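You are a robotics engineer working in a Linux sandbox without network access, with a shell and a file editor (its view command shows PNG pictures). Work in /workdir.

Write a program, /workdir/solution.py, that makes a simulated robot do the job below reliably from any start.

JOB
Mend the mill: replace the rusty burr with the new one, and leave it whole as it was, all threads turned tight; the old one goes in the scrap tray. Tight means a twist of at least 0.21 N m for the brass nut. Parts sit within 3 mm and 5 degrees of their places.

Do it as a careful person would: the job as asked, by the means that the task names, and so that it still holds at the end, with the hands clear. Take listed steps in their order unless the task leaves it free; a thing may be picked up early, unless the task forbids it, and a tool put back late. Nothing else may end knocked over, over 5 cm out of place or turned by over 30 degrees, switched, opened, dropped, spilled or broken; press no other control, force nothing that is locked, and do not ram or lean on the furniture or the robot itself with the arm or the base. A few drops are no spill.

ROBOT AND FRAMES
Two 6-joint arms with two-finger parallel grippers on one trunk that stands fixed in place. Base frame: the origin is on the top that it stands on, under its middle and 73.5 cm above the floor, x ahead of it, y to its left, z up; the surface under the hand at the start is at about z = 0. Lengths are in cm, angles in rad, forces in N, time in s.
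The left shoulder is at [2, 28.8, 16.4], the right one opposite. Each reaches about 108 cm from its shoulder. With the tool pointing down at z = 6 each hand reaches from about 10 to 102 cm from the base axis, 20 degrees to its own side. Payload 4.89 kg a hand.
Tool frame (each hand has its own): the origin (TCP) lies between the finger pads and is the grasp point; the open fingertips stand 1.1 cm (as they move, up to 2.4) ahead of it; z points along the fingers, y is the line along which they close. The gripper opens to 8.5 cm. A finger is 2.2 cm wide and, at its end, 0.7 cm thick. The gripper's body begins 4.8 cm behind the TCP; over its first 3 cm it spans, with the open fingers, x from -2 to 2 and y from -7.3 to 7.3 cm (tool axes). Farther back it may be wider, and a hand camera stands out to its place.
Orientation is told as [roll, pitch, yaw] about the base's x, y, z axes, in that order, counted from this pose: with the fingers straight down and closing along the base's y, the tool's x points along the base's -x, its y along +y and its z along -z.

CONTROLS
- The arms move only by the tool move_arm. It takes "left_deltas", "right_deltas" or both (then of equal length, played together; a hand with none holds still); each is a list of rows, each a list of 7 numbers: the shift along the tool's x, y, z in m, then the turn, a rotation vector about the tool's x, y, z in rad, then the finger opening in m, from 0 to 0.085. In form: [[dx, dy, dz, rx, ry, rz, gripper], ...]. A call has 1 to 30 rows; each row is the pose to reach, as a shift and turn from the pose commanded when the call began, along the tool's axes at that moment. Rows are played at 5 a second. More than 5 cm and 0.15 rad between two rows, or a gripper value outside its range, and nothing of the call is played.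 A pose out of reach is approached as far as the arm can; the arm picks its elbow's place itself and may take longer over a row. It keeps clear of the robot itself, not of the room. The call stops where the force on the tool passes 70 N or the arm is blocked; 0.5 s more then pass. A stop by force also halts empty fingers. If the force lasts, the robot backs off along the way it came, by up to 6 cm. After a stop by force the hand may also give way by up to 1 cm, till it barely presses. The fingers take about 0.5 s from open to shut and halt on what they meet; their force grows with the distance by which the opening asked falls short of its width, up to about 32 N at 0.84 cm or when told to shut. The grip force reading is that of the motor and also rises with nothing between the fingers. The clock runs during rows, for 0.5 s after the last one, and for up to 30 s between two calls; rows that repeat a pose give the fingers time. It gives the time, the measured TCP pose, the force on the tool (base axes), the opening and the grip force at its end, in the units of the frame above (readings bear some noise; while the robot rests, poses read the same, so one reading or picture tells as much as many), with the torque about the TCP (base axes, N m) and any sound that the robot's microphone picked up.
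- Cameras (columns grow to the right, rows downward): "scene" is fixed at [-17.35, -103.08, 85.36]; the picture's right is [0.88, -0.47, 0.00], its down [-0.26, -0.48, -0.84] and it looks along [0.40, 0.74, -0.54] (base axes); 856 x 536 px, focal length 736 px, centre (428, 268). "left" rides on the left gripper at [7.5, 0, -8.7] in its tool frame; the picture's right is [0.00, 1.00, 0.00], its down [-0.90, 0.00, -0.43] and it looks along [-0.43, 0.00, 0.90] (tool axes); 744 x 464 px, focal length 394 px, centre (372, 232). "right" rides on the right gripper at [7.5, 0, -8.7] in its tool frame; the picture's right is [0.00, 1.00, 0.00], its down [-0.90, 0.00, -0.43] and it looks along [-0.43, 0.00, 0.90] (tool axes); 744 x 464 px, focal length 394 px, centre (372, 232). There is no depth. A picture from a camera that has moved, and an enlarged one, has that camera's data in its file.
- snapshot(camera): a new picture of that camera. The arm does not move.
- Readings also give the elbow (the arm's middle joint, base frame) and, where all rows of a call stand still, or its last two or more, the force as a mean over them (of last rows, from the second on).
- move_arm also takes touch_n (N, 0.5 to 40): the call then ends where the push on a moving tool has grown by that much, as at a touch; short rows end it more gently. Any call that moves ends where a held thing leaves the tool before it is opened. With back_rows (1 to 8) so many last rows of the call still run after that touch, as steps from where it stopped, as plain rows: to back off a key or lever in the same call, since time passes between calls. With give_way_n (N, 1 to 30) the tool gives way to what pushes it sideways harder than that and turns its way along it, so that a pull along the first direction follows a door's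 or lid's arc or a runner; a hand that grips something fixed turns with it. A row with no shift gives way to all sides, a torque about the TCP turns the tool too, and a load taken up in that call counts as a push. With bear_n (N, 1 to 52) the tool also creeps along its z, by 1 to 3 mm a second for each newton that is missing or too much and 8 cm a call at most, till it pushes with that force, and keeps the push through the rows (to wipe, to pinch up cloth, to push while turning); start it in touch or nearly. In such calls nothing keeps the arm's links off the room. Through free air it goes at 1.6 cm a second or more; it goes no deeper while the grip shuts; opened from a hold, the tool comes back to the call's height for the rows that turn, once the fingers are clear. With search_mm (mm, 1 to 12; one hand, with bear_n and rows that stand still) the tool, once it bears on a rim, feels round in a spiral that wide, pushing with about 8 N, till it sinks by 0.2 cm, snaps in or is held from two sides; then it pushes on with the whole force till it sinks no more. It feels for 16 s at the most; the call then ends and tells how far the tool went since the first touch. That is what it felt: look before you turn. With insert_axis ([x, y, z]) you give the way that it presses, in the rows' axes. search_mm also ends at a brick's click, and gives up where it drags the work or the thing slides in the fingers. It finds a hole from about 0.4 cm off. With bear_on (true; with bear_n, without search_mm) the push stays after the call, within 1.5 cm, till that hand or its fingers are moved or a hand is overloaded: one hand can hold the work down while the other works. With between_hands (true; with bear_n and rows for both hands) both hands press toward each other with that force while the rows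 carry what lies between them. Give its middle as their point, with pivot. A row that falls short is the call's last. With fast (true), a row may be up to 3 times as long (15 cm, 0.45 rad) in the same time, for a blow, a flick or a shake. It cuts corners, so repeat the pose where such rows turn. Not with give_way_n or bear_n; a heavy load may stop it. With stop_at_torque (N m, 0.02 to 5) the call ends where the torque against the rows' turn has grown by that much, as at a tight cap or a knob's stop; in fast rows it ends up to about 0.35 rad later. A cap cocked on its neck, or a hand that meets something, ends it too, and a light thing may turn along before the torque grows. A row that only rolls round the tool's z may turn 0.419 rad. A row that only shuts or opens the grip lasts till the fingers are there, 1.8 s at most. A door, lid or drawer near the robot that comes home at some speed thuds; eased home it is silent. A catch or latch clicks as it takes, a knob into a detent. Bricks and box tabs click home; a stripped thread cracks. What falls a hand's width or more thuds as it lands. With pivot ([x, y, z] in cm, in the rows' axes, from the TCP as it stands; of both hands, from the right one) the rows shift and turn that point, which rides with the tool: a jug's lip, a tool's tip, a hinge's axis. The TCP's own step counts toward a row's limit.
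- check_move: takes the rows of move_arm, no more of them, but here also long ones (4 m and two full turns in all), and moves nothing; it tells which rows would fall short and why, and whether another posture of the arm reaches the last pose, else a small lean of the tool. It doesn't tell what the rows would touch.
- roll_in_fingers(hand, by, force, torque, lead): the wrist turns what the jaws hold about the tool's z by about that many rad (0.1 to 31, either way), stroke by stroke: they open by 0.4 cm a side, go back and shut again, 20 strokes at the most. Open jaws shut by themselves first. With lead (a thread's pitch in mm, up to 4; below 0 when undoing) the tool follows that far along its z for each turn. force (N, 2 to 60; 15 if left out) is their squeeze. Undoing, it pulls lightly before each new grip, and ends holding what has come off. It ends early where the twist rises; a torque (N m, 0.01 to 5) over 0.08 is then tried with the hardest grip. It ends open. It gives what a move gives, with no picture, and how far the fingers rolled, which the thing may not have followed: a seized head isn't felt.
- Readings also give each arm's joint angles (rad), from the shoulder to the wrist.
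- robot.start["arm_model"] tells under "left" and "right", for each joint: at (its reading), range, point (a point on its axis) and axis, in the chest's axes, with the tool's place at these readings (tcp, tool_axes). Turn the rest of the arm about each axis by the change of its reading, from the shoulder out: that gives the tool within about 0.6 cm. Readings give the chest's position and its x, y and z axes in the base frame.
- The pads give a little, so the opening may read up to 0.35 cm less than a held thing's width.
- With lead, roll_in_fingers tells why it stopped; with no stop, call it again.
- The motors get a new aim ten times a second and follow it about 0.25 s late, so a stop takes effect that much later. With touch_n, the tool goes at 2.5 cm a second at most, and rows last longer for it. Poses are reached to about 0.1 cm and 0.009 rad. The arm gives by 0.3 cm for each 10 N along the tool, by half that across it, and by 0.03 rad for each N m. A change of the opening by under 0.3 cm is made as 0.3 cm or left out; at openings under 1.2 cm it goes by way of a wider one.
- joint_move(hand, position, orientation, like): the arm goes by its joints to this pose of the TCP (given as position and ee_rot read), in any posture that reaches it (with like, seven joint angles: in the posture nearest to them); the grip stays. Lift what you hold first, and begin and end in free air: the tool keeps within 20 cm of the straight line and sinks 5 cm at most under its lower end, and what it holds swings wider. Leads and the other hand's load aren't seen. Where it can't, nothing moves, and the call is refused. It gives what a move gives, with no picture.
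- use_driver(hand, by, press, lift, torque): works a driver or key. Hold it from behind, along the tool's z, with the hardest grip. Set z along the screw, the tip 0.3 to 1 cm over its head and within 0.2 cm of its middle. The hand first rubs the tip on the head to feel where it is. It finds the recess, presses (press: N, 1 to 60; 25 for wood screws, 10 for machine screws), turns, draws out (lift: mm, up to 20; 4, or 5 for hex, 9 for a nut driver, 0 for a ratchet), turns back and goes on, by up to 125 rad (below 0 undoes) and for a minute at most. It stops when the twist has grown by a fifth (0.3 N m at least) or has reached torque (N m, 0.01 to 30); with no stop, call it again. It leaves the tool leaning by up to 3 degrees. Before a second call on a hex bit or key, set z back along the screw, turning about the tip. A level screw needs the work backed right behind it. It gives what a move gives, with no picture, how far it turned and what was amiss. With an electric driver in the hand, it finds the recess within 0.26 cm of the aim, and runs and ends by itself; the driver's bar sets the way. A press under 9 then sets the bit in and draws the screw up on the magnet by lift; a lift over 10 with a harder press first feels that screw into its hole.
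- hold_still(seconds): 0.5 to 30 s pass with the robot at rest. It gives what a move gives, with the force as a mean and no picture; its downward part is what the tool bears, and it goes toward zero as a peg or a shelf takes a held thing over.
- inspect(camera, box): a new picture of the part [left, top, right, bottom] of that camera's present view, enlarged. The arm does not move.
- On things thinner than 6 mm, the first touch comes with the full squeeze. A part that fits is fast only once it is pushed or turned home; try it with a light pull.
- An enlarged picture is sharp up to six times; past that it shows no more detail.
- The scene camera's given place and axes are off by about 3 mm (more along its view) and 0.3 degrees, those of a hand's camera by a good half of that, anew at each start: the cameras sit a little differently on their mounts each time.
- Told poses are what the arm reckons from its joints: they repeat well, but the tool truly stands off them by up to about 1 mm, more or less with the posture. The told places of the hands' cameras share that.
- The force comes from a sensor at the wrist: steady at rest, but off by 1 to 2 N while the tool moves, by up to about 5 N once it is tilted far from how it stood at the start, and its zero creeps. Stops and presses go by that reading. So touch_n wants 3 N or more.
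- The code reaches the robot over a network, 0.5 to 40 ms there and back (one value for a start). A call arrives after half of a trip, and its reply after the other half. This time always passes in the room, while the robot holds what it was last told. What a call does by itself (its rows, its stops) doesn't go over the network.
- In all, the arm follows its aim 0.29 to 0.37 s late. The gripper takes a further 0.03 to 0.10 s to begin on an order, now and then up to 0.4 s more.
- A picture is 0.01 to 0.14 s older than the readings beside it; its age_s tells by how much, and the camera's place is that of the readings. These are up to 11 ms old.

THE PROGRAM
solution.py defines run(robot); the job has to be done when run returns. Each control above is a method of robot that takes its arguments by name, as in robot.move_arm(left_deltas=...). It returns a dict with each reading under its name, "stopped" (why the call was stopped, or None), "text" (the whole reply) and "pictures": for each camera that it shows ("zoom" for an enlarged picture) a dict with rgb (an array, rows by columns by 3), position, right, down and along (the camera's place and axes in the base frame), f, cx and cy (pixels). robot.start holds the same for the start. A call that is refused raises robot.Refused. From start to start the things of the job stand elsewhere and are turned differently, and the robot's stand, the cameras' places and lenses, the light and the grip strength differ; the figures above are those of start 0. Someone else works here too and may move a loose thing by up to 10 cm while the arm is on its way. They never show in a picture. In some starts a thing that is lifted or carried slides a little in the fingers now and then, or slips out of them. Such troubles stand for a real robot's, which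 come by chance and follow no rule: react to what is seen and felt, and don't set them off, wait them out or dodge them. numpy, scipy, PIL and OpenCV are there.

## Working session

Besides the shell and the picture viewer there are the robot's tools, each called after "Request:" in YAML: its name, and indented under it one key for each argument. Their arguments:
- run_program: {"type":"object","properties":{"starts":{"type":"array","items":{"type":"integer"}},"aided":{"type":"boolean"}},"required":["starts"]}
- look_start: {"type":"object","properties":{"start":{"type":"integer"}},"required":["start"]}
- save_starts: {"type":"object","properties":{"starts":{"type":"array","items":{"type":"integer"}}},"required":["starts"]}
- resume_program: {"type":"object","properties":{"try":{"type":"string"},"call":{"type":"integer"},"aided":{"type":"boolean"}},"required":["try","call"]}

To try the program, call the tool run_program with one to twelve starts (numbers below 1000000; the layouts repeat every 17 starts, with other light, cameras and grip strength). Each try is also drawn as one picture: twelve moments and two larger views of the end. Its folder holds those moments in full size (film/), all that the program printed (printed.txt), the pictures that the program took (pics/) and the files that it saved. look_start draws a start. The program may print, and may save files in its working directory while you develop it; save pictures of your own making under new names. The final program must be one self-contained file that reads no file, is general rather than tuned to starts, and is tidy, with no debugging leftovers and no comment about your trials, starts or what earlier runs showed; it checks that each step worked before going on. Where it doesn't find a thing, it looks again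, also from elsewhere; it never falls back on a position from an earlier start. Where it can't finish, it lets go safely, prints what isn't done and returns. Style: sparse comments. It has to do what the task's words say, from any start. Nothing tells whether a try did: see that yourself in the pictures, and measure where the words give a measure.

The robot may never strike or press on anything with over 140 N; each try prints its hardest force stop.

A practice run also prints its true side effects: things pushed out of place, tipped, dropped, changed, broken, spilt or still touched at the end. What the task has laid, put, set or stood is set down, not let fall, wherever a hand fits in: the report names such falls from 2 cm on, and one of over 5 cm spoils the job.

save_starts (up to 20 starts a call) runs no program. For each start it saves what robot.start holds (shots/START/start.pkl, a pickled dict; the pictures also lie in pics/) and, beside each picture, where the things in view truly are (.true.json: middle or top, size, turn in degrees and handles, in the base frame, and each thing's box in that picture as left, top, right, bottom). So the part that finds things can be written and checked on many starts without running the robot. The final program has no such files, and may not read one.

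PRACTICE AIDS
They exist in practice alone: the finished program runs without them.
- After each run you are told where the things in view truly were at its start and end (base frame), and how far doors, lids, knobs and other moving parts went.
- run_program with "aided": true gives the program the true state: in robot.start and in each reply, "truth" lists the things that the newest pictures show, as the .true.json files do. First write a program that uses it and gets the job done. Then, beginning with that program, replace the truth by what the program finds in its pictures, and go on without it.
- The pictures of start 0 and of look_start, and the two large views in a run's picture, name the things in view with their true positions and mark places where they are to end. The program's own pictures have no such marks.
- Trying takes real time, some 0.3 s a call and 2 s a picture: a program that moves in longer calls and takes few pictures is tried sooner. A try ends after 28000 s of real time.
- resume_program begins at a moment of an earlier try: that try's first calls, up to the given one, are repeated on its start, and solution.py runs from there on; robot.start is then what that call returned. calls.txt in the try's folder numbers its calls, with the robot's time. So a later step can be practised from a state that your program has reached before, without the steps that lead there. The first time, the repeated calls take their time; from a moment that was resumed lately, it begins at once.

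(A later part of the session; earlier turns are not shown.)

```bash
cd /workdir; cat dev/harness.py; cat dev/build.sh dev/ev.sh dev/fb.py dev/ed.py; cat dev/t7.py
```

```text
# ================= dev harness
import time as _time, pickle as _pickle, traceback as _tb, os as _os
exec_draw=1
def overlay(view, bodies, others=(), size=(595,371), text=''):
    im=np.clip(view.rgb,0,255).astype(np.uint8).copy()
    for shape,pose in bodies:
        pts,n=view.outline(shape,pose,list(others)+[(s.solids,p) for s,p in bodies if p is not pose])
        if not len(pts): continue
        px=view.project(pose(pts)); sc=view.scale(pose(shape.middle)); off=view.edge_offsets(px,n,max(2.5,.04*sc))
        good=np.abs(np.nan_to_num(off,nan=99))<2*np.hypot(.6,.015*sc)
        for q,g in zip(px,good): cv2.circle(im,(int(round(q[0]*8)),int(round(q[1]*8))),14 if sc>20 else 7,(0,255,0) if g else (255,0,255),-1,cv2.LINE_AA,3)
    im=cv2.resize(im,size,interpolation=cv2.INTER_AREA)
    cv2.putText(im,text,(3,14),cv2.FONT_HERSHEY_SIMPLEX,.45,(255,255,0),1,cv2.LINE_AA)
    return im
def sheet(ims,path,cols=3):
    ims=list(ims)
    while len(ims)%cols: ims.append(ims[0]*0)
    cv2.imwrite(path,np.vstack([np.hstack(ims[i:i+cols]) for i in range(0,len(ims),cols)])[...,::-1])
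_TRUE={}; _IMS=[]; _N=[0]; _J=[None]; _DEPTH=[0]
_NAMES={'mill':'mill base','hopper':'mill hopper','crank':'mill crank'}
def _f(v,n=2): return '['+' '.join('%.*f'%(n,x) for x in v)+']'
_LOG=open('log.txt','w',buffering=1)
def _log(*a): print('%4d'%_N[0],' '*_DEPTH[0],*a,file=_LOG)
class _Robot:
    def __init__(s,r): s._r=r; s.start=r.start; s.Refused=r.Refused
    def __getattr__(s,n):
        def call(**kw):
            o=getattr(s._r,n)(**kw); _N[0]+=1
            if o.get('truth'):
                _TRUE.clear(); _TRUE.update({t['name']:t for t in o['truth']})
            snd=[l for l in o['text'].split('\n') if any(w in l for w in ('sound','heard','microphone','out of reach'))]
            if n=='roll_in_fingers' or 'search_mm' in kw or 'bear_n' in kw:
                _log(n,{k:v for k,v in kw.items() if 'delt' not in k},' | '.join(l for l in o['text'].split('\n') if not any(x in l for x in ('chest','elbow','joint','left_'))).replace('right_',''))
            elif n=='check_move':
                if 'fall short' in o['text']: _log('check',len(kw['right_deltas']),o['text'][27:200])
            elif 'torque grew' in (o.get('stopped') or ''): _log('torque stop',o['right_torque'])
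            elif o.get('stopped') or snd:
                _log('stop:',(o.get('stopped') or '')[:90].replace('the force on the tool changed by as much as was asked','TOUCH'),snd or '',o.get('right_position'),'F',o.get('right_contact_force'),'w',o.get('right_gripper_width'))
            return o
        return call
def _truth(name):
    t=_TRUE.get(_NAMES.get(name,name))
    return 'TRUE %s y%s t%s z%s'%(t['centre'][:2],t['yaw'],t['tilt'],t['foot_top_z'][0]) if t else ''
_fit=fit
_FITS=[]
def fit(views,items,others=(),*a,**k):
    r=_fit(views,items,others,*a,**k); _FITS.append((views,items,[(o.shape.solids,o.pose) for o in others],r)); del _FITS[:-12]; return r
def _show(name,hand=None,pick=-1):
    views,items,others,r=_FITS[pick]
    q,p=r[0]; w=hand@p if hand else p
    _log('%s q%.2f %s y%.1f t%.1f'%(name,q,_f(w(items[0][0].middle) if w.tilt>.2 else w.p),np.degrees(w.yaw),np.degrees(w.tilt)),('grasp %s rpy%s'%(_f(p.p),_f(Rotation.from_matrix(p.R).as_euler('xyz',degrees=True),1)) if hand else ''),_truth(name),'#%d'%len(_IMS))
    _IMS.append(overlay(views[-1],[(it[0],x[1]) for it,x in zip(items,r)],others,(446,278),'#%d %s %.2f'%(len(_IMS),name,q)))
def _wrap(cls,name,before=None,after=None,always=False):
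    if not hasattr(cls,name): return
    f=getattr(cls,name)
    def g(self,*a,**k):
        if before: before(self,*a,**k)
        if always: _FITS.clear()
        try: r=f(self,*a,**k)
        except Exception as e:
            if always and _FITS and not getattr(e,'_seen',0):
                try: after(self,None,*a,**k)
                except Exception: pass
            if not getattr(e,'_seen',0): _log('!!',name,type(e).__name__,e); e._seen=1
            raise
        if after: after(self,r,*a,**k)
        return r
    setattr(cls,name,g)
def _head(name): return lambda j,*a,**k:_log('==',name,*[getattr(x,'name','') for x in a],'t=%.0f'%j.hand.reading['time'],'try %d'%j.tries if j.tries>1 else '')
for _n in ('survey','calibrate','take','lay_aside','scrap','mount','tighten','recover','find','verify','withdraw'): _wrap(Job,_n,_head(_n))
def _best(): return int(np.argmax([f[3][0][0] for f in _FITS]))
_wrap(Job,'check_mill',after=lambda j,r,*a,**k:_show('mill',None,_best()),always=True)
_wrap(Job,'check_resting',after=lambda j,r,b,**k:_show(b.name),always=True)
def _best(): return int(np.argmax([f[3][0][0] for f in _FITS]))
_wrap(Job,'check_grasp',after=lambda j,r,**k:_show(j.held.name,j.hand.pose,_best()),always=True)
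def _plain(v): return dict(rgb=v.rgb.astype(np.uint8),f=v.f,cx=v.centre[0]+.5,cy=v.centre[1]+.5,p=v.hand.p,R=v.hand.R,w=v.opening,err=v.mount_error.copy())
_vi=View.__init__
def _vinit(v,picture,hand,opening,e): _vi(v,picture,hand,opening,e); v.opening=opening
View.__init__=_vinit
_LAST=[None]
def _lr(j,r,*a,**k): _LAST[0]=r
_wrap(Job,'look_round',after=_lr)
def _dump(j,kind,views,body,**more):
    P=lambda p:p and (p.p,p.R)
    _pickle.dump(dict(views=[_plain(v) for v in views],name=body.name,last=P(body.last_seen),bodies={b.name:P(b.pose) for b in j.bodies},stack=[b.name for b in j.stack],seat_yaw={b.name:b.seat_yaw for b in j.bodies[2:]},truth=_TRUE.get(_NAMES.get(body.name,body.name)),**more),open('%s_%d.pkl'%(kind,_N[0]),'wb'))
_wrap(Job,'guesses',before=lambda j,views,b:_dump(j,'wide',views,b))
def _cf(j,r,b,g):
    _log('guess',_f(g(b.shape.middle),1),'t%.0f'%np.degrees(g.tilt),'->','ok' if r else 'no','cpu %.0f'%_time.process_time())
    _dump(j,'close',_LAST[0],b,guess=(g.p,g.R))
    if _FITS: _show(b.name,None,_best() if not r else next(i for i,f in enumerate(_FITS) if f[3][0][1] is r))
_wrap(Job,'confirm',after=_cf,always=True)
_wrap(Job,'choose_grip',after=lambda j,g,b:g.plain or _log('spare grip',_f(g.pose.p),'w',g.width,'tilt in part %.0f world %.0f'%(np.degrees(g.pose.tilt),np.degrees((b.pose@g.pose).tilt)),'rest',b.best_rest(g)))
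_wrap(Job,'calibrate',after=lambda j,r:_log('mount',_f(j.hand.mount_error[:3],3),_f(j.hand.mount_error[3:]*1e3,1),_f([x[0] for x in [f for f in _FITS if len(f[3])>1][-1][3]]),_f(j.base.pose.p),'yaw %.1f crank %.1f'%(np.degrees(j.base.pose.yaw),np.degrees(j.crank.pose.yaw)),_truth('mill')))
_wrap(Hand,'align',after=lambda h,r,p,*a:_log('align miss mm',_f((h.state-to_state(p))[:3]*10,1),'mrad',_f((h.state-to_state(p))[3:]*1e3,0)))
_wrap(Hand,'grip',after=lambda h,r,o:o==0 and _log('grip w',h.width,'F',h.force))
_wrap(Hand,'twist',after=lambda h,r:_log('twist %.3f yaw %.3f'%(r,h.state[5]),h.reading['right_position'],'F',h.reading['right_contact_force'],'w',h.width,'g',h.reading['right_grasp_force'],'rise %.2f'%_J[0].nut.rise,(h.call('inspect',camera='right',box=[300,200,444,290]) and _truth('brass nut')) if _TRUE else ''))
for _n in ('set_down','approach','lift','travel','unscrew','pinch','best_place','work'): _wrap(Job,_n)
_ns=Job.next_step
def _next(j):
    r,hr=j.robot,j.hand.robot; j.robot=j.hand.robot=None
    rd=j.hand.reading; j.hand.reading={k:v for k,v in rd.items() if k.startswith(('right_','time'))}
    import io
    class Pk(_pickle.Pickler):
        def persistent_id(s,o):
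            for n in ('BASE','BURR','HOPPER','CRANK','SPACER','NUT','TRAY'):
                if o is globals()[n]: return n
            if isinstance(o,type) and globals().get(o.__name__) is o: return o.__name__
    try:
        d=j.room and j.room.distance
        if j.room: j.room.distance=None
        with open('state_%d.pk'%_N[0],'wb') as f: Pk(f).dump(j.__dict__)
    except Exception as e: _log('nopickle',e)
    if j.room: j.room.distance=d
    j.robot,j.hand.robot,j.hand.reading=r,hr,rd
    return _ns(j)
Job.next_step=_next
BREAKAWAY=True
def _breakaway(j,n=9):
    h=j.hand; j.regrip_nut(h.aim[5]-0.3 if h.aim[5]>1.5 else h.aim[5])
    _log('BREAKAWAY')
    for k in range(n): h.twist(); h.spin(h.aim[5]+0.07)
    h.twist()
if BREAKAWAY:
    _ve=Job.verify
    def _ve2(j): _ve(j); j.approach(j.nut); _breakaway(j)
    Job.verify=_ve2
INJECT=0.45
_tv=Job.travel
_RNG=[None]; _DROPS=[0]
def _travel(j,goal):
    if _RNG[0] is None: _RNG[0]=np.random.default_rng(int(j.robot.start['pictures']['scene']['rgb'].sum())%100000)
    g=_RNG[0]; h=j.hand
    if not(j.held and j.sure and j.grip.plain and _DROPS[0]<MAXDROPS and g.random()<INJECT and apart(goal.p,h.aim[:3])>8): return _tv(j,goal)
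    _DROPS[0]+=1
    pl=h.play
    def play(states,rest=0,**o):
        k=int(g.integers(2,len(states)+1)); n=min(k,24)
        h.play=pl
        if k>n: pl(states[:k-n])
        part=list(states[k-n:k])+list(states[k:k+3])
        rows=as_rows(h.aim,part,h.opening)
        for r in rows[n-1:]: r[6]=min(j.grip.width+1.2,8.5)/100
        o=h.call('move_arm',right_deltas=rows); h.aim=part[-1] if not o['stopped'] else h.state
        _log('INJECTED drop of',j.held.name,'at',_f(states[k-1][:3],1))
        h.grip(0)
        return 'the held thing left the tool'
    h.play=play
    try: return _tv(j,goal)
    finally: h.__dict__.pop('play',None)
Job.travel=_travel
MAXDROPS=4
RESUME=None
_init=Job.__init__
def _i(j,r):
    _J[0]=j
    if not RESUME: return _init(j,r)
    class Un(_pickle.Unpickler):
        def persistent_load(s,n): return globals()[n]
    r.start['pictures']=r._r.snapshot(camera='right')['pictures']; _init(j,r)
    j.__dict__.update(Un(open('/workdir/runs/%s/state_%d.pk'%RESUME,'rb')).load()); j.robot=j.hand.robot=r; _N[0]=RESUME[1]+1
    globals()['park_left']=lambda r:None
Job.__init__=_i
_run=run
def run(robot):
    t=_time.time()
    try: _run(_Robot(robot))
    except Exception: _log('CRASH',_tb.format_exc()[-900:].replace('\n',' / '))
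    j=_J[0]
    _log('end; tight %s t=%.0f real %.0f s, cpu %.0f s'%(j.tight,j.hand.reading['time'],_time.time()-t,_time.process_time()))
    for k in range(0,len(_IMS),16): sheet(_IMS[k:k+16],'fits%d.jpg'%(k//16),4)
#!/bin/bash
# usage: build.sh [extra files]; the harness sends its log to log.txt
cd /workdir; cat src/a_vision.py src/b_hand.py src/c_room.py src/d_job.py "$@" > solution.py; python3 -m py_compile solution.py
#!/bin/bash
# events only: ev.sh RUN [from] [to] [width]
/workdir/dev/log.sh $1 'align|twist|check [0-9]' 400 | awk -v a=${2:-0} -v b=${3:-99999} '$1>=a && $1<=b' | awk '/guess/{g=1;print;next} g{g=0;print;next} /!!|INJ|left the|spare|CRASH|end;/{print}' | grep -v 'Mishap the held thing' | sed -e 's/; the commanded pose is now th[e]*//; s/rest ((\([0-9.]\{4\}\).*/rest \1/; s/Mishap //; s/stop: the held thing left the tool/SLIP/' | uniq -f1 -c | sed -e 's/^ *1 //' | cut -c1-${4:-125}
import pickle,json,time,sys,glob
exec(open('/workdir/solution.py').read().split('# ================= dev')[0])
H=open('/workdir/dev/harness.py').read(); exec(H[H.index('def overlay'):H.index('_TRUE={}')])
Hand.__init__=lambda h,r:None
def load(f):
    d=pickle.load(open(f,'rb')); j=Job(None); P=lambda p:p and Pose(*p)
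    by={b.name:b for b in j.bodies}
    for n,p in d['bodies'].items():
        if n in by: by[n].pose=P(p)
    for n,y in d['seat_yaw'].items():
        if n in by: by[n].seat_yaw=y
    j.stack=[by[n] for n in d['stack']]; b=by[d['name']]; b.last_seen=P(d['last']); b.pose=None
    V=[View(v,Pose(v['p'],v['R']),v['w'],v['err']) for v in d['views']]
    return j,b,V,d
import sys
class F:
    def __init__(s,p): s.p='/workdir/'+p; s.s=open(s.p).read()
    def rep(s,a,b):
        assert a in s.s, a
        s.s=s.s.replace(a,b); open(s.p,'w').write(s.s)
    def between(s,a,b,new):
        i=s.s.index(a); k=s.s.index(b,i); s.s=s.s[:i]+new+s.s[k:]; open(s.p,'w').write(s.s)
A,B,C,D,H=[F(p) for p in ('src/a_vision.py','src/b_hand.py','src/c_room.py','src/d_job.py','dev/harness.py')]
exec(open('dev/fb.py').read())
ims=[]
for f,k in (('025_start29/wide_153',None),('025_start28/close_138',None),('025_start27/close_188',None),('025_start30/wide_180',None)):
    g=glob.glob('runs/%s.pkl'%f) or sorted(glob.glob('runs/%s_*.pkl'%f.rsplit('_',1)[0]),key=lambda x:abs(int(x.split('_')[-1][:-4])-int(f.split('_')[-1])))
    j,b,V,d=load(g[0]); print(g[0],d['truth'])
    for v in V[:3]:
        c=v.project(np.array(d['truth']['centre'],float)); s=v.scale(np.array(d['truth']['centre'],float))*(7 if 'wide' in f else 4)*(2 if b is j.hopper else 1)
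        M=np.array([[200/s,0,260-c[0]*200/s],[0,200/s,170-c[1]*200/s]])
        ims.append(cv2.warpAffine(v.rgb.astype(np.uint8),M,(520,340),flags=cv2.INTER_CUBIC))
sheet(ims,'pics/t7.jpg',3)
```

```bash
cd /workdir; ls runs | tail -20; for r in runs/024_*; do echo $r; grep -E 'twist|BREAK|torque stop' $r/log.txt | cut -c1-170 | tail -28; done | head -150
```

```text
022_start22
022_start3
023_start0
023_start12
023_start22
023_start3
024_start11
024_start22
024_start3
024_start5
024_start7
024_start9
025_start25
025_start26
025_start27
025_start28
025_start29
025_start30
025_start31
025_start32
runs/024_start11
runs/024_start22
  60  BREAKAWAY
  65  twist -0.035 yaw 1.326 [24.8, 7.59, 21.86] F [-0.2, 0.1, 0.1] w 3.04 g 40.3 rise 0.00 TRUE [24.8, 7.6] y-143.0 t0 z19.3
  71  twist -0.022 yaw 1.397 [24.8, 7.59, 21.86] F [-0.7, 0.3, -0.1] w 3.04 g 41.1 rise 0.00 TRUE [24.8, 7.6] y-138.0 t0 z19.3
  77  twist -0.023 yaw 1.462 [24.79, 7.59, 21.86] F [-0.1, 0.2, 0.7] w 3.04 g 39.7 rise 0.00 TRUE [24.8, 7.6] y-134.0 t0 z19.3
  83  twist -0.020 yaw 1.533 [24.79, 7.59, 21.86] F [-0.1, -0.5, 0.4] w 3.04 g 40.4 rise 0.00 TRUE [24.8, 7.6] y-130.0 t0 z19.3
  89  twist -0.015 yaw 1.605 [24.79, 7.59, 21.86] F [-0.2, -0.3, 0.4] w 3.04 g 40.3 rise 0.00 TRUE [24.8, 7.6] y-126.0 t0 z19.3
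  95  twist -0.015 yaw 1.678 [24.79, 7.59, 21.86] F [-0.3, -0.2, 0.5] w 3.04 g 39.9 rise 0.00 TRUE [24.8, 7.6] y-122.0 t0 z19.3
 101  twist 0.000 yaw 1.744 [24.79, 7.59, 21.86] F [-0.1, -0.1, 0.6] w 3.04 g 39.9 rise 0.00 TRUE [24.8, 7.6] y-118.0 t0 z19.3
 107  twist -0.018 yaw 1.818 [24.78, 7.59, 21.86] F [-0.1, -0.1, 0.4] w 3.04 g 40.3 rise 0.00 TRUE [24.8, 7.6] y-114.0 t0 z19.3
 113  twist -0.015 yaw 1.886 [24.78, 7.59, 21.86] F [0.2, 0.1, 0.5] w 3.04 g 40.0 rise 0.00 TRUE [24.8, 7.6] y-110.0 t0 z19.3
 119  twist -0.018 yaw 1.952 [24.77, 7.59, 21.86] F [0.2, 0.5, 0.3] w 3.04 g 40.1 rise 0.00 TRUE [24.8, 7.6] y-106.0 t0 z19.3
 411  torque stop [-0.02, 0.09, -0.11]
 416  twist -0.022 yaw 3.451 [24.81, 7.56, 21.73] F [-0.2, 0.8, 0.4] w 3.16 g 40.4 rise 0.00 TRUE [24.8, 7.6] y-114.0 t0 z19.3
 422  twist 0.085 yaw 3.337 [24.81, 7.56, 21.73] F [-0.1, 0.0, 0.6] w 3.16 g 40.5 rise 0.00 TRUE [24.8, 7.6] y-121.0 t0 z19.3
 428  twist 0.145 yaw 3.218 [24.81, 7.56, 21.73] F [-0.4, -1.0, 1.6] w 3.16 g 40.3 rise 0.00 TRUE [24.8, 7.6] y-128.0 t0 z19.3
 434  twist 0.145 yaw 3.108 [24.81, 7.56, 21.73] F [-0.8, -0.8, 1.1] w 3.16 g 40.8 rise 0.00 TRUE [24.8, 7.6] y-130.0 t0 z19.3
 440  twist 0.102 yaw 2.998 [24.81, 7.56, 21.72] F [0.1, -0.2, 0.8] w 3.16 g 40.7 rise 0.00 TRUE [24.8, 7.6] y-130.0 t0 z19.3
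 446  twist -0.018 yaw 2.871 [24.81, 7.56, 21.72] F [1.0, 0.9, 0.0] w 3.08 g 38.8 rise 0.00 TRUE [24.8, 7.6] y-130.0 t0 z19.3
 452  twist 0.147 yaw 2.758 [24.8, 7.56, 21.71] F [-1.8, -1.3, 2.2] w 3.0 g 36.4 rise 0.00 TRUE [24.8, 7.6] y-130.0 t0 z19.3
 458  twist 0.280 yaw 2.654 [24.79, 7.56, 21.71] F [0.6, 1.2, 0.2] w 3.04 g 37.0 rise 0.00 TRUE [24.8, 7.6] y-134.0 t0 z19.3
 464  twist 0.285 yaw 2.607 [24.79, 7.57, 21.7] F [0.5, 1.6, 0.3] w 3.04 g 37.1 rise 0.00 TRUE [24.8, 7.6] y-136.0 t0 z19.3
runs/024_start3
  70  BREAKAWAY
  75  twist 0.003 yaw 1.491 [38.53, 16.45, 21.78] F [-0.3, -0.6, -0.1] w 3.12 g 33.1 rise 0.00 TRUE [38.5, 16.4] y-66.0 t0 z19.3
  81  twist -0.020 yaw 1.560 [38.53, 16.45, 21.78] F [-0.2, 0.4, -0.5] w 3.12 g 33.8 rise 0.00 TRUE [38.5, 16.4] y-62.0 t0 z19.3
  87  twist -0.013 yaw 1.631 [38.52, 16.45, 21.78] F [-0.6, -0.3, -0.5] w 3.12 g 33.7 rise 0.00 TRUE [38.5, 16.4] y-58.0 t0 z19.3
  93  twist -0.018 yaw 1.699 [38.52, 16.45, 21.78] F [0.1, -0.4, -0.4] w 3.12 g 33.8 rise 0.00 TRUE [38.5, 16.4] y-54.0 t0 z19.3
  99  twist -0.020 yaw 1.768 [38.52, 16.45, 21.78] F [-0.8, -0.2, -0.3] w 3.12 g 33.3 rise 0.00 TRUE [38.5, 16.4] y-50.0 t0 z19.3
 105  twist -0.013 yaw 1.837 [38.51, 16.45, 21.79] F [-0.5, -0.4, -0.1] w 3.12 g 34.3 rise 0.00 TRUE [38.5, 16.4] y-46.0 t0 z19.3
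 111  twist -0.010 yaw 1.912 [38.51, 16.45, 21.79] F [-0.1, -0.6, -0.9] w 3.12 g 33.9 rise 0.00 TRUE [38.5, 16.4] y-41.0 t0 z19.3
 117  twist -0.010 yaw 1.980 [38.51, 16.44, 21.79] F [-0.4, -1.2, 0.1] w 3.12 g 33.7 rise 0.00 TRUE [38.5, 16.4] y-37.0 t0 z19.3
 123  twist -0.015 yaw 2.052 [38.51, 16.44, 21.79] F [-0.9, -0.4, 0.1] w 3.08 g 33.8 rise 0.00 TRUE [38.5, 16.4] y-33.0 t0 z19.3
 129  twist -0.005 yaw 2.118 [38.47, 16.41, 21.79] F [-0.6, -0.6, 0.0] w 3.08 g 34.3 rise 0.00 TRUE [38.5, 16.4] y-29.0 t0 z19.3
 527  torque stop [0.17, 0.03, -0.1]
 532  twist -0.025 yaw 3.261 [38.54, 16.38, 21.76] F [0.2, -0.5, -0.8] w 3.12 g 33.5 rise 0.00 TRUE [38.5, 16.4] y-38.0 t0 z19.3
 538  twist 0.055 yaw 3.144 [38.54, 16.38, 21.75] F [0.6, -1.4, -1.7] w 3.12 g 33.6 rise 0.00 TRUE [38.5, 16.4] y-43.0 t0 z19.3
 544  twist 0.100 yaw 3.027 [38.55, 16.38, 21.74] F [1.1, 0.3, -1.3] w 3.04 g 33.1 rise 0.00 TRUE [38.5, 16.4] y-44.0 t0 z19.3
 550  twist 0.147 yaw 2.908 [38.55, 16.37, 21.74] F [1.2, 1.2, -1.2] w 3.04 g 33.9 rise 0.00 TRUE [38.5, 16.4] y-50.0 t0 z19.3
 556  twist 0.188 yaw 2.806 [38.55, 16.37, 21.73] F [1.0, -1.0, -0.7] w 3.0 g 34.1 rise 0.00 TRUE [38.5, 16.4] y-55.0 t0 z19.3
 562  twist 0.263 yaw 2.731 [38.55, 16.37, 21.72] F [-0.7, -2.2, -0.7] w 3.04 g 33.6 rise 0.00 TRUE [38.5, 16.4] y-58.0 t0 z19.3
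 568  twist 0.365 yaw 2.682 [38.53, 16.37, 21.71] F [-1.5, -2.8, 1.1] w 3.04 g 33.9 rise 0.00 TRUE [38.5, 16.4] y-60.0 t0 z19.3
runs/024_start5
  39  BREAKAWAY
  44  twist 0.010 yaw 2.901 [24.76, 7.55, 21.81] F [-0.1, 0.5, 0.5] w 3.16 g 39.6 rise 0.00 TRUE [24.8, 7.6] y-143.0 t0 z19.3
  50  twist -0.028 yaw 2.967 [24.76, 7.55, 21.81] F [-0.3, 0.4, 0.6] w 3.16 g 39.6 rise 0.00 TRUE [24.8, 7.6] y-139.0 t0 z19.3
  56  twist -0.035 yaw 3.035 [24.76, 7.55, 21.81] F [0.0, -0.1, 0.5] w 3.16 g 39.0 rise 0.00 TRUE [24.8, 7.6] y-135.0 t0 z19.3
  62  twist -0.030 yaw 3.109 [24.76, 7.55, 21.82] F [-0.5, -0.4, 3.2] w 3.16 g 40.0 rise 0.00 TRUE [24.8, 7.6] y-131.0 t0 z19.3
  68  twist -0.017 yaw 3.177 [24.76, 7.55, 21.82] F [-0.3, -0.3, 3.2] w 3.16 g 38.9 rise 0.00 TRUE [24.8, 7.6] y-127.0 t0 z19.3
  74  twist -0.018 yaw 3.246 [24.76, 7.55, 21.82] F [-0.7, -0.2, 2.7] w 3.16 g 39.4 rise 0.00 TRUE [24.8, 7.6] y-123.0 t0 z19.3
  80  twist -0.022 yaw 3.315 [24.76, 7.55, 21.82] F [-0.4, -0.1, 3.2] w 3.16 g 39.4 rise 0.00 TRUE [24.8, 7.6] y-119.0 t0 z19.3
  86  twist -0.022 yaw 3.386 [24.76, 7.55, 21.82] F [-0.4, -0.4, 3.0] w 3.16 g 39.6 rise 0.00 TRUE [24.8, 7.6] y-115.0 t0 z19.3
  92  twist -0.015 yaw 3.459 [24.76, 7.55, 21.82] F [-0.5, -0.6, 3.0] w 3.16 g 39.5 rise 0.00 TRUE [24.8, 7.6] y-111.0 t0 z19.3
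  98  twist -0.028 yaw 3.531 [24.76, 7.55, 21.82] F [-0.1, -0.9, 3.0] w 3.16 g 39.4 rise 0.00 TRUE [24.8, 7.6] y-107.0 t0 z19.3
 411  torque stop [0.0, -0.01, -0.12]
 416  twist -0.045 yaw 2.868 [24.73, 7.59, 21.75] F [-0.2, -0.4, 0.1] w 3.16 g 39.5 rise 0.00 TRUE [24.8, 7.6] y-137.0 t0 z19.3
 422  twist 0.092 yaw 2.747 [24.73, 7.59, 21.75] F [-0.3, -0.6, 0.3] w 3.16 g 39.4 rise 0.00 TRUE [24.8, 7.6] y-144.0 t0 z19.3
 428  twist 0.080 yaw 2.628 [24.7, 7.6, 21.71] F [-0.4, -0.1, -0.1] w 3.12 g 38.7 rise 0.00 TRUE [24.8, 7.6] y-147.0 t0 z19.3
 434  twist -0.043 yaw 2.506 [24.7, 7.6, 21.67] F [0.0, -0.5, -2.3] w 3.04 g 35.8 rise 0.00 TRUE [24.8, 7.6] y-147.0 t0 z19.3
 440  twist 0.115 yaw 2.393 [24.69, 7.62, 21.68] F [-1.1, -1.0, -2.5] w 3.0 g 35.5 rise 0.00 TRUE [24.8, 7.6] y-151.0 t0 z19.3
 446  twist 0.258 yaw 2.272 [24.69, 7.63, 21.68] F [1.3, 1.9, -4.4] w 3.04 g 35.2 rise 0.00 TRUE [24.8, 7.6] y-157.0 t0 z19.3
 452  twist 0.325 yaw 2.225 [24.69, 7.64, 21.68] F [-2.2, -2.0, -1.0] w 3.04 g 35.3 rise 0.00 TRUE [24.8, 7.6] y-159.0 t0 z19.3
runs/024_start7
  69  BREAKAWAY
  74  twist 0.020 yaw 1.455 [26.54, 14.87, 21.8] F [0.1, 0.0, 0.0] w 3.07 g 29.7 rise 0.00 TRUE [26.5, 14.9] y-90.0 t0 z19.3
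  80  twist -0.015 yaw 1.527 [26.54, 14.87, 21.77] F [-0.3, 0.0, 0.0] w 3.04 g 28.7 rise 0.00 TRUE [26.5, 14.9] y-90.0 t0 z19.3
  86  twist -0.018 yaw 1.593 [26.54, 14.87, 21.77] F [-0.3, -0.3, 0.4] w 3.04 g 28.8 rise 0.00 TRUE [26.5, 14.9] y-86.0 t0 z19.3
  92  twist -0.028 yaw 1.663 [26.54, 14.87, 21.77] F [-0.5, 0.0, 0.2] w 3.04 g 29.6 rise 0.00 TRUE [26.5, 14.9] y-82.0 t0 z19.3
  98  twist -0.013 yaw 1.734 [26.54, 14.87, 21.77] F [0.0, -0.4, 0.5] w 3.04 g 29.3 rise 0.00 TRUE [26.5, 14.9] y-78.0 t0 z19.3
 104  twist 0.000 yaw 1.805 [26.54, 14.87, 21.77] F [0.0, 0.0, -0.2] w 3.04 g 29.4 rise 0.00 TRUE [26.5, 14.9] y-74.0 t0 z19.3
 110  twist -0.017 yaw 1.872 [26.54, 14.87, 21.78] F [0.2, -0.3, 0.2] w 3.04 g 28.8 rise 0.00 TRUE [26.5, 14.9] y-70.0 t0 z19.3
 116  twist -0.010 yaw 1.942 [26.54, 14.87, 21.78] F [0.0, 0.2, -0.5] w 3.04 g 29.7 rise 0.00 TRUE [26.5, 14.9] y-66.0 t0 z19.3
 122  twist 0.013 yaw 2.018 [26.55, 14.87, 21.78] F [0.1, 0.3, -0.2] w 3.04 g 29.6 rise 0.00 TRUE [26.5, 14.9] y-62.0 t0 z19.3
 128  twist -0.015 yaw 2.087 [26.55, 14.87, 21.78] F [0.2, -0.1, 0.1] w 3.04 g 29.6 rise 0.00 TRUE [26.5, 14.9] y-58.0 t0 z19.3
runs/024_start9
  69  BREAKAWAY
  74  twist 0.055 yaw 1.421 [27.25, 0.56, 21.83] F [-0.7, -0.8, 3.2] w 3.08 g 39.4 rise 0.00 TRUE [27.3, 0.5] y-93.0 t0 z19.3
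  80  twist 0.030 yaw 1.483 [27.25, 0.56, 21.8] F [-0.7, -0.7, 3.1] w 3.04 g 37.9 rise 0.00 TRUE [27.3, 0.5] y-92.0 t0 z19.3
  86  twist 0.025 yaw 1.555 [27.25, 0.56, 21.8] F [-0.5, -0.2, 0.7] w 3.04 g 38.0 rise 0.00 TRUE [27.3, 0.5] y-89.0 t0 z19.3
  92  twist 0.013 yaw 1.623 [27.24, 0.56, 21.8] F [-0.5, -0.5, 0.6] w 3.04 g 37.8 rise 0.00 TRUE [27.3, 0.5] y-85.0 t0 z19.3
  98  twist 0.010 yaw 1.697 [27.24, 0.56, 21.8] F [0.2, -0.7, 0.6] w 3.04 g 37.9 rise 0.00 TRUE [27.3, 0.5] y-81.0 t0 z19.3
 104  twist 0.003 yaw 1.767 [27.24, 0.56, 21.8] F [-0.2, -0.1, 0.2] w 3.04 g 38.2 rise 0.00 TRUE [27.3, 0.5] y-77.0 t0 z19.3
 110  twist 0.007 yaw 1.833 [27.24, 0.56, 21.8] F [-0.2, -0.4, 0.3] w 3.04 g 37.7 rise 0.00 TRUE [27.3, 0.5] y-73.0 t0 z19.3
 116  twist 0.018 yaw 1.903 [27.23, 0.56, 21.8] F [-0.2, -0.1, 0.8] w 3.04 g 38.5 rise 0.00 TRUE [27.3, 0.5] y-69.0 t0 z19.3
 122  twist 0.017 yaw 1.974 [27.23, 0.56, 21.8] F [-0.1, -0.8, 0.9] w 3.04 g 37.4 rise 0.00 TRUE [27.3, 0.5] y-65.0 t0 z19.3
 128  twist -0.010 yaw 2.048 [27.23, 0.56, 21.8] F [0.2, -0.8, 0.6] w 3.04 g 37.2 rise 0.00 TRUE [27.3, 0.5] y-61.0 t0 z19.3
 428  torque stop [0.0, -0.07, -0.09]
 433  twist -0.022 yaw 2.980 [27.27, 0.53, 21.68] F [-0.3, 0.1, 0.1] w 3.04 g 38.4 rise 0.00 TRUE [27.3, 0.5] y96.0 t0 z19.3
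 439  twist 0.035 yaw 2.863 [27.27, 0.52, 21.68] F [-0.6, 0.3, -0.1] w 3.04 g 37.9 rise 0.00 TRUE [27.3, 0.5] y90.0 t0 z19.3
 445  twist 0.085 yaw 2.745 [27.26, 0.52, 21.68] F [0.1, -0.9, 0.7] w 3.04 g 37.9 rise 0.00 TRUE [27.3, 0.5] y84.0 t0 z19.3
 451  twist 0.197 yaw 2.622 [27.26, 0.52, 21.67] F [0.6, 0.9, 0.0] w 3.0 g 37.2 rise 0.00 TRUE [27.3, 0.5] y79.0 t0 z19.3
 457  twist 0.280 yaw 2.558 [27.25, 0.53, 21.67] F [-2.0, -2.9, 3.6] w 3.04 g 37.2 rise 0.00 TRUE [27.3, 0.5] y76.0 t0 z19.3
 463  twist 0.312 yaw 2.511 [27.25, 0.53, 21.66] F [-0.9, -1.9, 0.5] w 3.04 g 38.3 rise 0.00 TRUE [27.3, 0.5] y74.0 t0 z19.3
```

```bash
cd /workdir; for r in runs/025_*; do echo $r; grep -E 'twist|BREAK|torque stop' $r/log.txt | cut -c1-170 | tail -32; done | sed -e 's/\[[0-9. ,]*\] F/F/' | head -150
```

```text
runs/025_start25
runs/025_start26
runs/025_start27
runs/025_start28
runs/025_start29
runs/025_start30
runs/025_start31
 610  torque stop [-0.06, 0.03, -0.19]
 615  twist -0.083 yaw 3.576 F [0.6, 0.4, -0.9] w 3.07 g 28.2 rise 0.00 TRUE [41.0, 21.6] y164.0 t0 z19.3
 621  twist -0.008 yaw 3.452 F [-0.6, -0.9, 0.8] w 3.04 g 27.0 rise 0.00 TRUE [41.0, 21.6] y161.0 t0 z19.3
 627  twist 0.145 yaw 3.337 F [1.4, -0.4, -0.3] w 3.01 g 26.8 rise 0.00 TRUE [41.0, 21.6] y156.0 t0 z19.3
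 633  twist 0.265 yaw 3.234 F [1.4, 0.7, -0.6] w 3.04 g 27.0 rise 0.00 TRUE [41.0, 21.6] y151.0 t0 z19.3
 639  twist 0.275 yaw 3.183 F [-0.7, -1.0, 0.7] w 3.04 g 27.3 rise 0.00 TRUE [41.0, 21.6] y149.0 t0 z19.3
 645  twist 0.247 yaw 3.137 F [-0.7, -1.3, 0.3] w 3.07 g 28.0 rise 0.00 TRUE [41.0, 21.6] y149.0 t0 z19.3
 651  twist 0.193 yaw 3.082 F [1.0, 1.4, -0.5] w 3.13 g 29.5 rise 0.00 TRUE [41.0, 21.6] y148.0 t0 z19.3
 657  twist 0.198 yaw 3.016 F [0.5, 1.1, -0.1] w 3.16 g 30.3 rise 0.00 TRUE [41.0, 21.6] y148.0 t0 z19.3
 663  twist 0.163 yaw 2.948 F [-0.7, -1.3, 0.6] w 3.16 g 30.3 rise 0.00 TRUE [41.0, 21.6] y148.0 t0 z19.3
 669  twist 0.073 yaw 2.846 F [-1.2, -1.2, -0.4] w 3.16 g 30.0 rise 0.00 TRUE [41.0, 21.6] y148.0 t0 z19.3
 671  torque stop [-0.02, 0.07, -0.37]
 676  twist -0.112 yaw 2.579 F [1.2, 1.5, -0.6] w 3.01 g 26.9 rise 0.00 TRUE [41.0, 21.6] y148.0 t0 z19.3
 682  twist 0.227 yaw 2.466 F [0.5, -0.3, 3.3] w 3.07 g 28.6 rise 0.00 TRUE [41.0, 21.6] y148.0 t0 z19.3
 688  twist 0.275 yaw 2.415 F [-0.4, -1.3, 0.5] w 3.13 g 29.7 rise 0.00 TRUE [41.0, 21.6] y147.0 t0 z19.3
 694  twist 0.220 yaw 2.369 F [0.7, 0.3, -0.1] w 3.16 g 29.6 rise 0.00 TRUE [41.0, 21.6] y147.0 t0 z19.3
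 700  twist 0.200 yaw 2.313 F [0.9, 0.2, -0.6] w 3.16 g 30.1 rise 0.00 TRUE [41.0, 21.6] y147.0 t0 z19.3
 706  twist 0.142 yaw 2.252 F [0.9, 0.8, -0.2] w 3.16 g 30.1 rise 0.00 TRUE [41.0, 21.6] y147.0 t0 z19.3
 712  twist 0.072 yaw 2.140 F [1.4, 0.1, -0.3] w 3.16 g 29.9 rise 0.00 TRUE [41.0, 21.6] y147.0 t0 z19.3
 718  twist -0.130 yaw 2.012 F [-0.1, -0.5, 0.2] w 3.07 g 28.5 rise 0.00 TRUE [41.0, 21.6] y147.0 t0 z19.3
 724  twist 0.310 yaw 1.899 F [-1.4, -0.7, 1.0] w 3.04 g 27.4 rise 0.00 TRUE [41.0, 21.6] y146.0 t0 z19.3
 747  BREAKAWAY
 752  twist 0.038 yaw 0.399 F [0.1, 4.9, -0.3] w 3.16 g 29.6 rise 0.00 TRUE [41.0, 21.6] y146.0 t0 z19.3
 758  twist -0.053 yaw 0.462 F [0.6, 6.3, -0.6] w 3.16 g 29.5 rise 0.00 TRUE [41.0, 21.5] y146.0 t0 z19.3
 764  twist -0.012 yaw 0.539 F [-0.1, 3.3, 0.3] w 3.13 g 30.2 rise 0.00 TRUE [41.0, 21.5] y147.0 t0 z19.3
 770  twist 0.133 yaw 0.610 F [-1.1, 3.6, 0.3] w 3.07 g 29.8 rise 0.00 TRUE [41.0, 21.5] y146.0 t0 z19.3
 776  twist -0.085 yaw 0.673 F [-1.0, 4.5, -0.2] w 3.01 g 30.2 rise 0.00 TRUE [41.0, 21.5] y147.0 t0 z19.3
 782  twist -0.258 yaw 0.743 F [-1.8, 4.3, 0.1] w 3.04 g 29.7 rise 0.00 TRUE [41.0, 21.5] y149.0 t0 z19.3
 788  twist -0.228 yaw 0.811 F [0.3, 3.6, -0.8] w 3.04 g 29.6 rise 0.00 TRUE [41.0, 21.5] y152.0 t0 z19.3
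 794  twist -0.090 yaw 0.879 F [-5.6, 1.9, 1.0] w 3.04 g 30.1 rise 0.00 TRUE [41.0, 21.5] y156.0 t0 z19.3
 800  twist -0.092 yaw 0.956 F [-5.0, 2.4, 0.4] w 3.04 g 29.6 rise 0.00 TRUE [41.0, 21.5] y161.0 t0 z19.3
 806  twist -0.055 yaw 1.024 F [-2.3, 1.1, -0.4] w 3.04 g 30.5 rise 0.00 TRUE [41.0, 21.5] y165.0 t0 z19.3
runs/025_start32
 425  torque stop [-0.04, -0.03, -0.12]
 430  twist -0.040 yaw 3.053 F [0.6, 0.4, 0.9] w 3.03 g 33.1 rise 0.00 TRUE [36.0, 12.6] y-42.0 t0 z19.3
 436  twist 0.048 yaw 2.936 F [0.3, 1.9, -0.1] w 3.0 g 32.1 rise 0.00 TRUE [36.0, 12.6] y-48.0 t0 z19.3
 442  twist 0.122 yaw 2.817 F [-0.7, -1.6, 1.8] w 3.0 g 33.3 rise 0.00 TRUE [36.0, 12.6] y-55.0 t0 z19.3
 448  twist 0.228 yaw 2.698 F [-1.4, -1.3, 1.5] w 3.03 g 32.5 rise 0.00 TRUE [36.0, 12.6] y-60.0 t0 z19.3
 454  twist 0.263 yaw 2.646 F [-1.4, -1.2, 1.6] w 3.03 g 32.8 rise 0.00 TRUE [36.0, 12.6] y-63.0 t0 z19.3
 460  twist 0.287 yaw 2.600 F [1.1, 1.6, -0.5] w 3.03 g 32.7 rise 0.00 TRUE [36.0, 12.6] y-65.0 t0 z19.3
 483  BREAKAWAY
 488  twist 0.083 yaw 0.652 F [0.5, 0.4, 0.9] w 3.09 g 32.4 rise 0.00 TRUE [36.0, 12.6] y-65.0 t0 z19.3
 494  twist 0.042 yaw 0.718 F [0.1, 0.9, 1.2] w 3.03 g 31.0 rise 0.00 TRUE [36.0, 12.6] y-65.0 t0 z19.3
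 500  twist -0.130 yaw 0.783 F [0.9, 0.6, 0.6] w 3.03 g 30.8 rise 0.00 TRUE [36.0, 12.6] y-64.0 t0 z19.3
 506  twist -0.100 yaw 0.852 F [-1.4, 2.2, 0.6] w 3.03 g 30.5 rise 0.00 TRUE [36.0, 12.6] y-60.0 t0 z19.3
 512  twist -0.085 yaw 0.924 F [2.5, 0.2, -1.5] w 3.03 g 31.0 rise 0.00 TRUE [36.0, 12.6] y-56.0 t0 z19.3
 518  twist -0.068 yaw 0.994 F [1.9, 0.5, -1.6] w 3.03 g 30.5 rise 0.00 TRUE [36.0, 12.6] y-52.0 t0 z19.3
 524  twist -0.025 yaw 1.067 F [-1.5, 1.5, -1.2] w 3.03 g 31.5 rise 0.00 TRUE [36.0, 12.6] y-48.0 t0 z19.3
 530  twist 0.010 yaw 1.132 F [0.0, 1.3, -0.9] w 3.03 g 30.6 rise 0.00 TRUE [36.0, 12.6] y-44.0 t0 z19.3
 536  twist -0.028 yaw 1.203 F [0.7, 1.0, -1.4] w 3.03 g 30.7 rise 0.00 TRUE [36.0, 12.6] y-40.0 t0 z19.3
 542  twist -0.050 yaw 1.275 F [-1.9, 4.5, -2.3] w 3.03 g 30.5 rise 0.00 TRUE [36.0, 12.6] y-36.0 t0 z19.3
```

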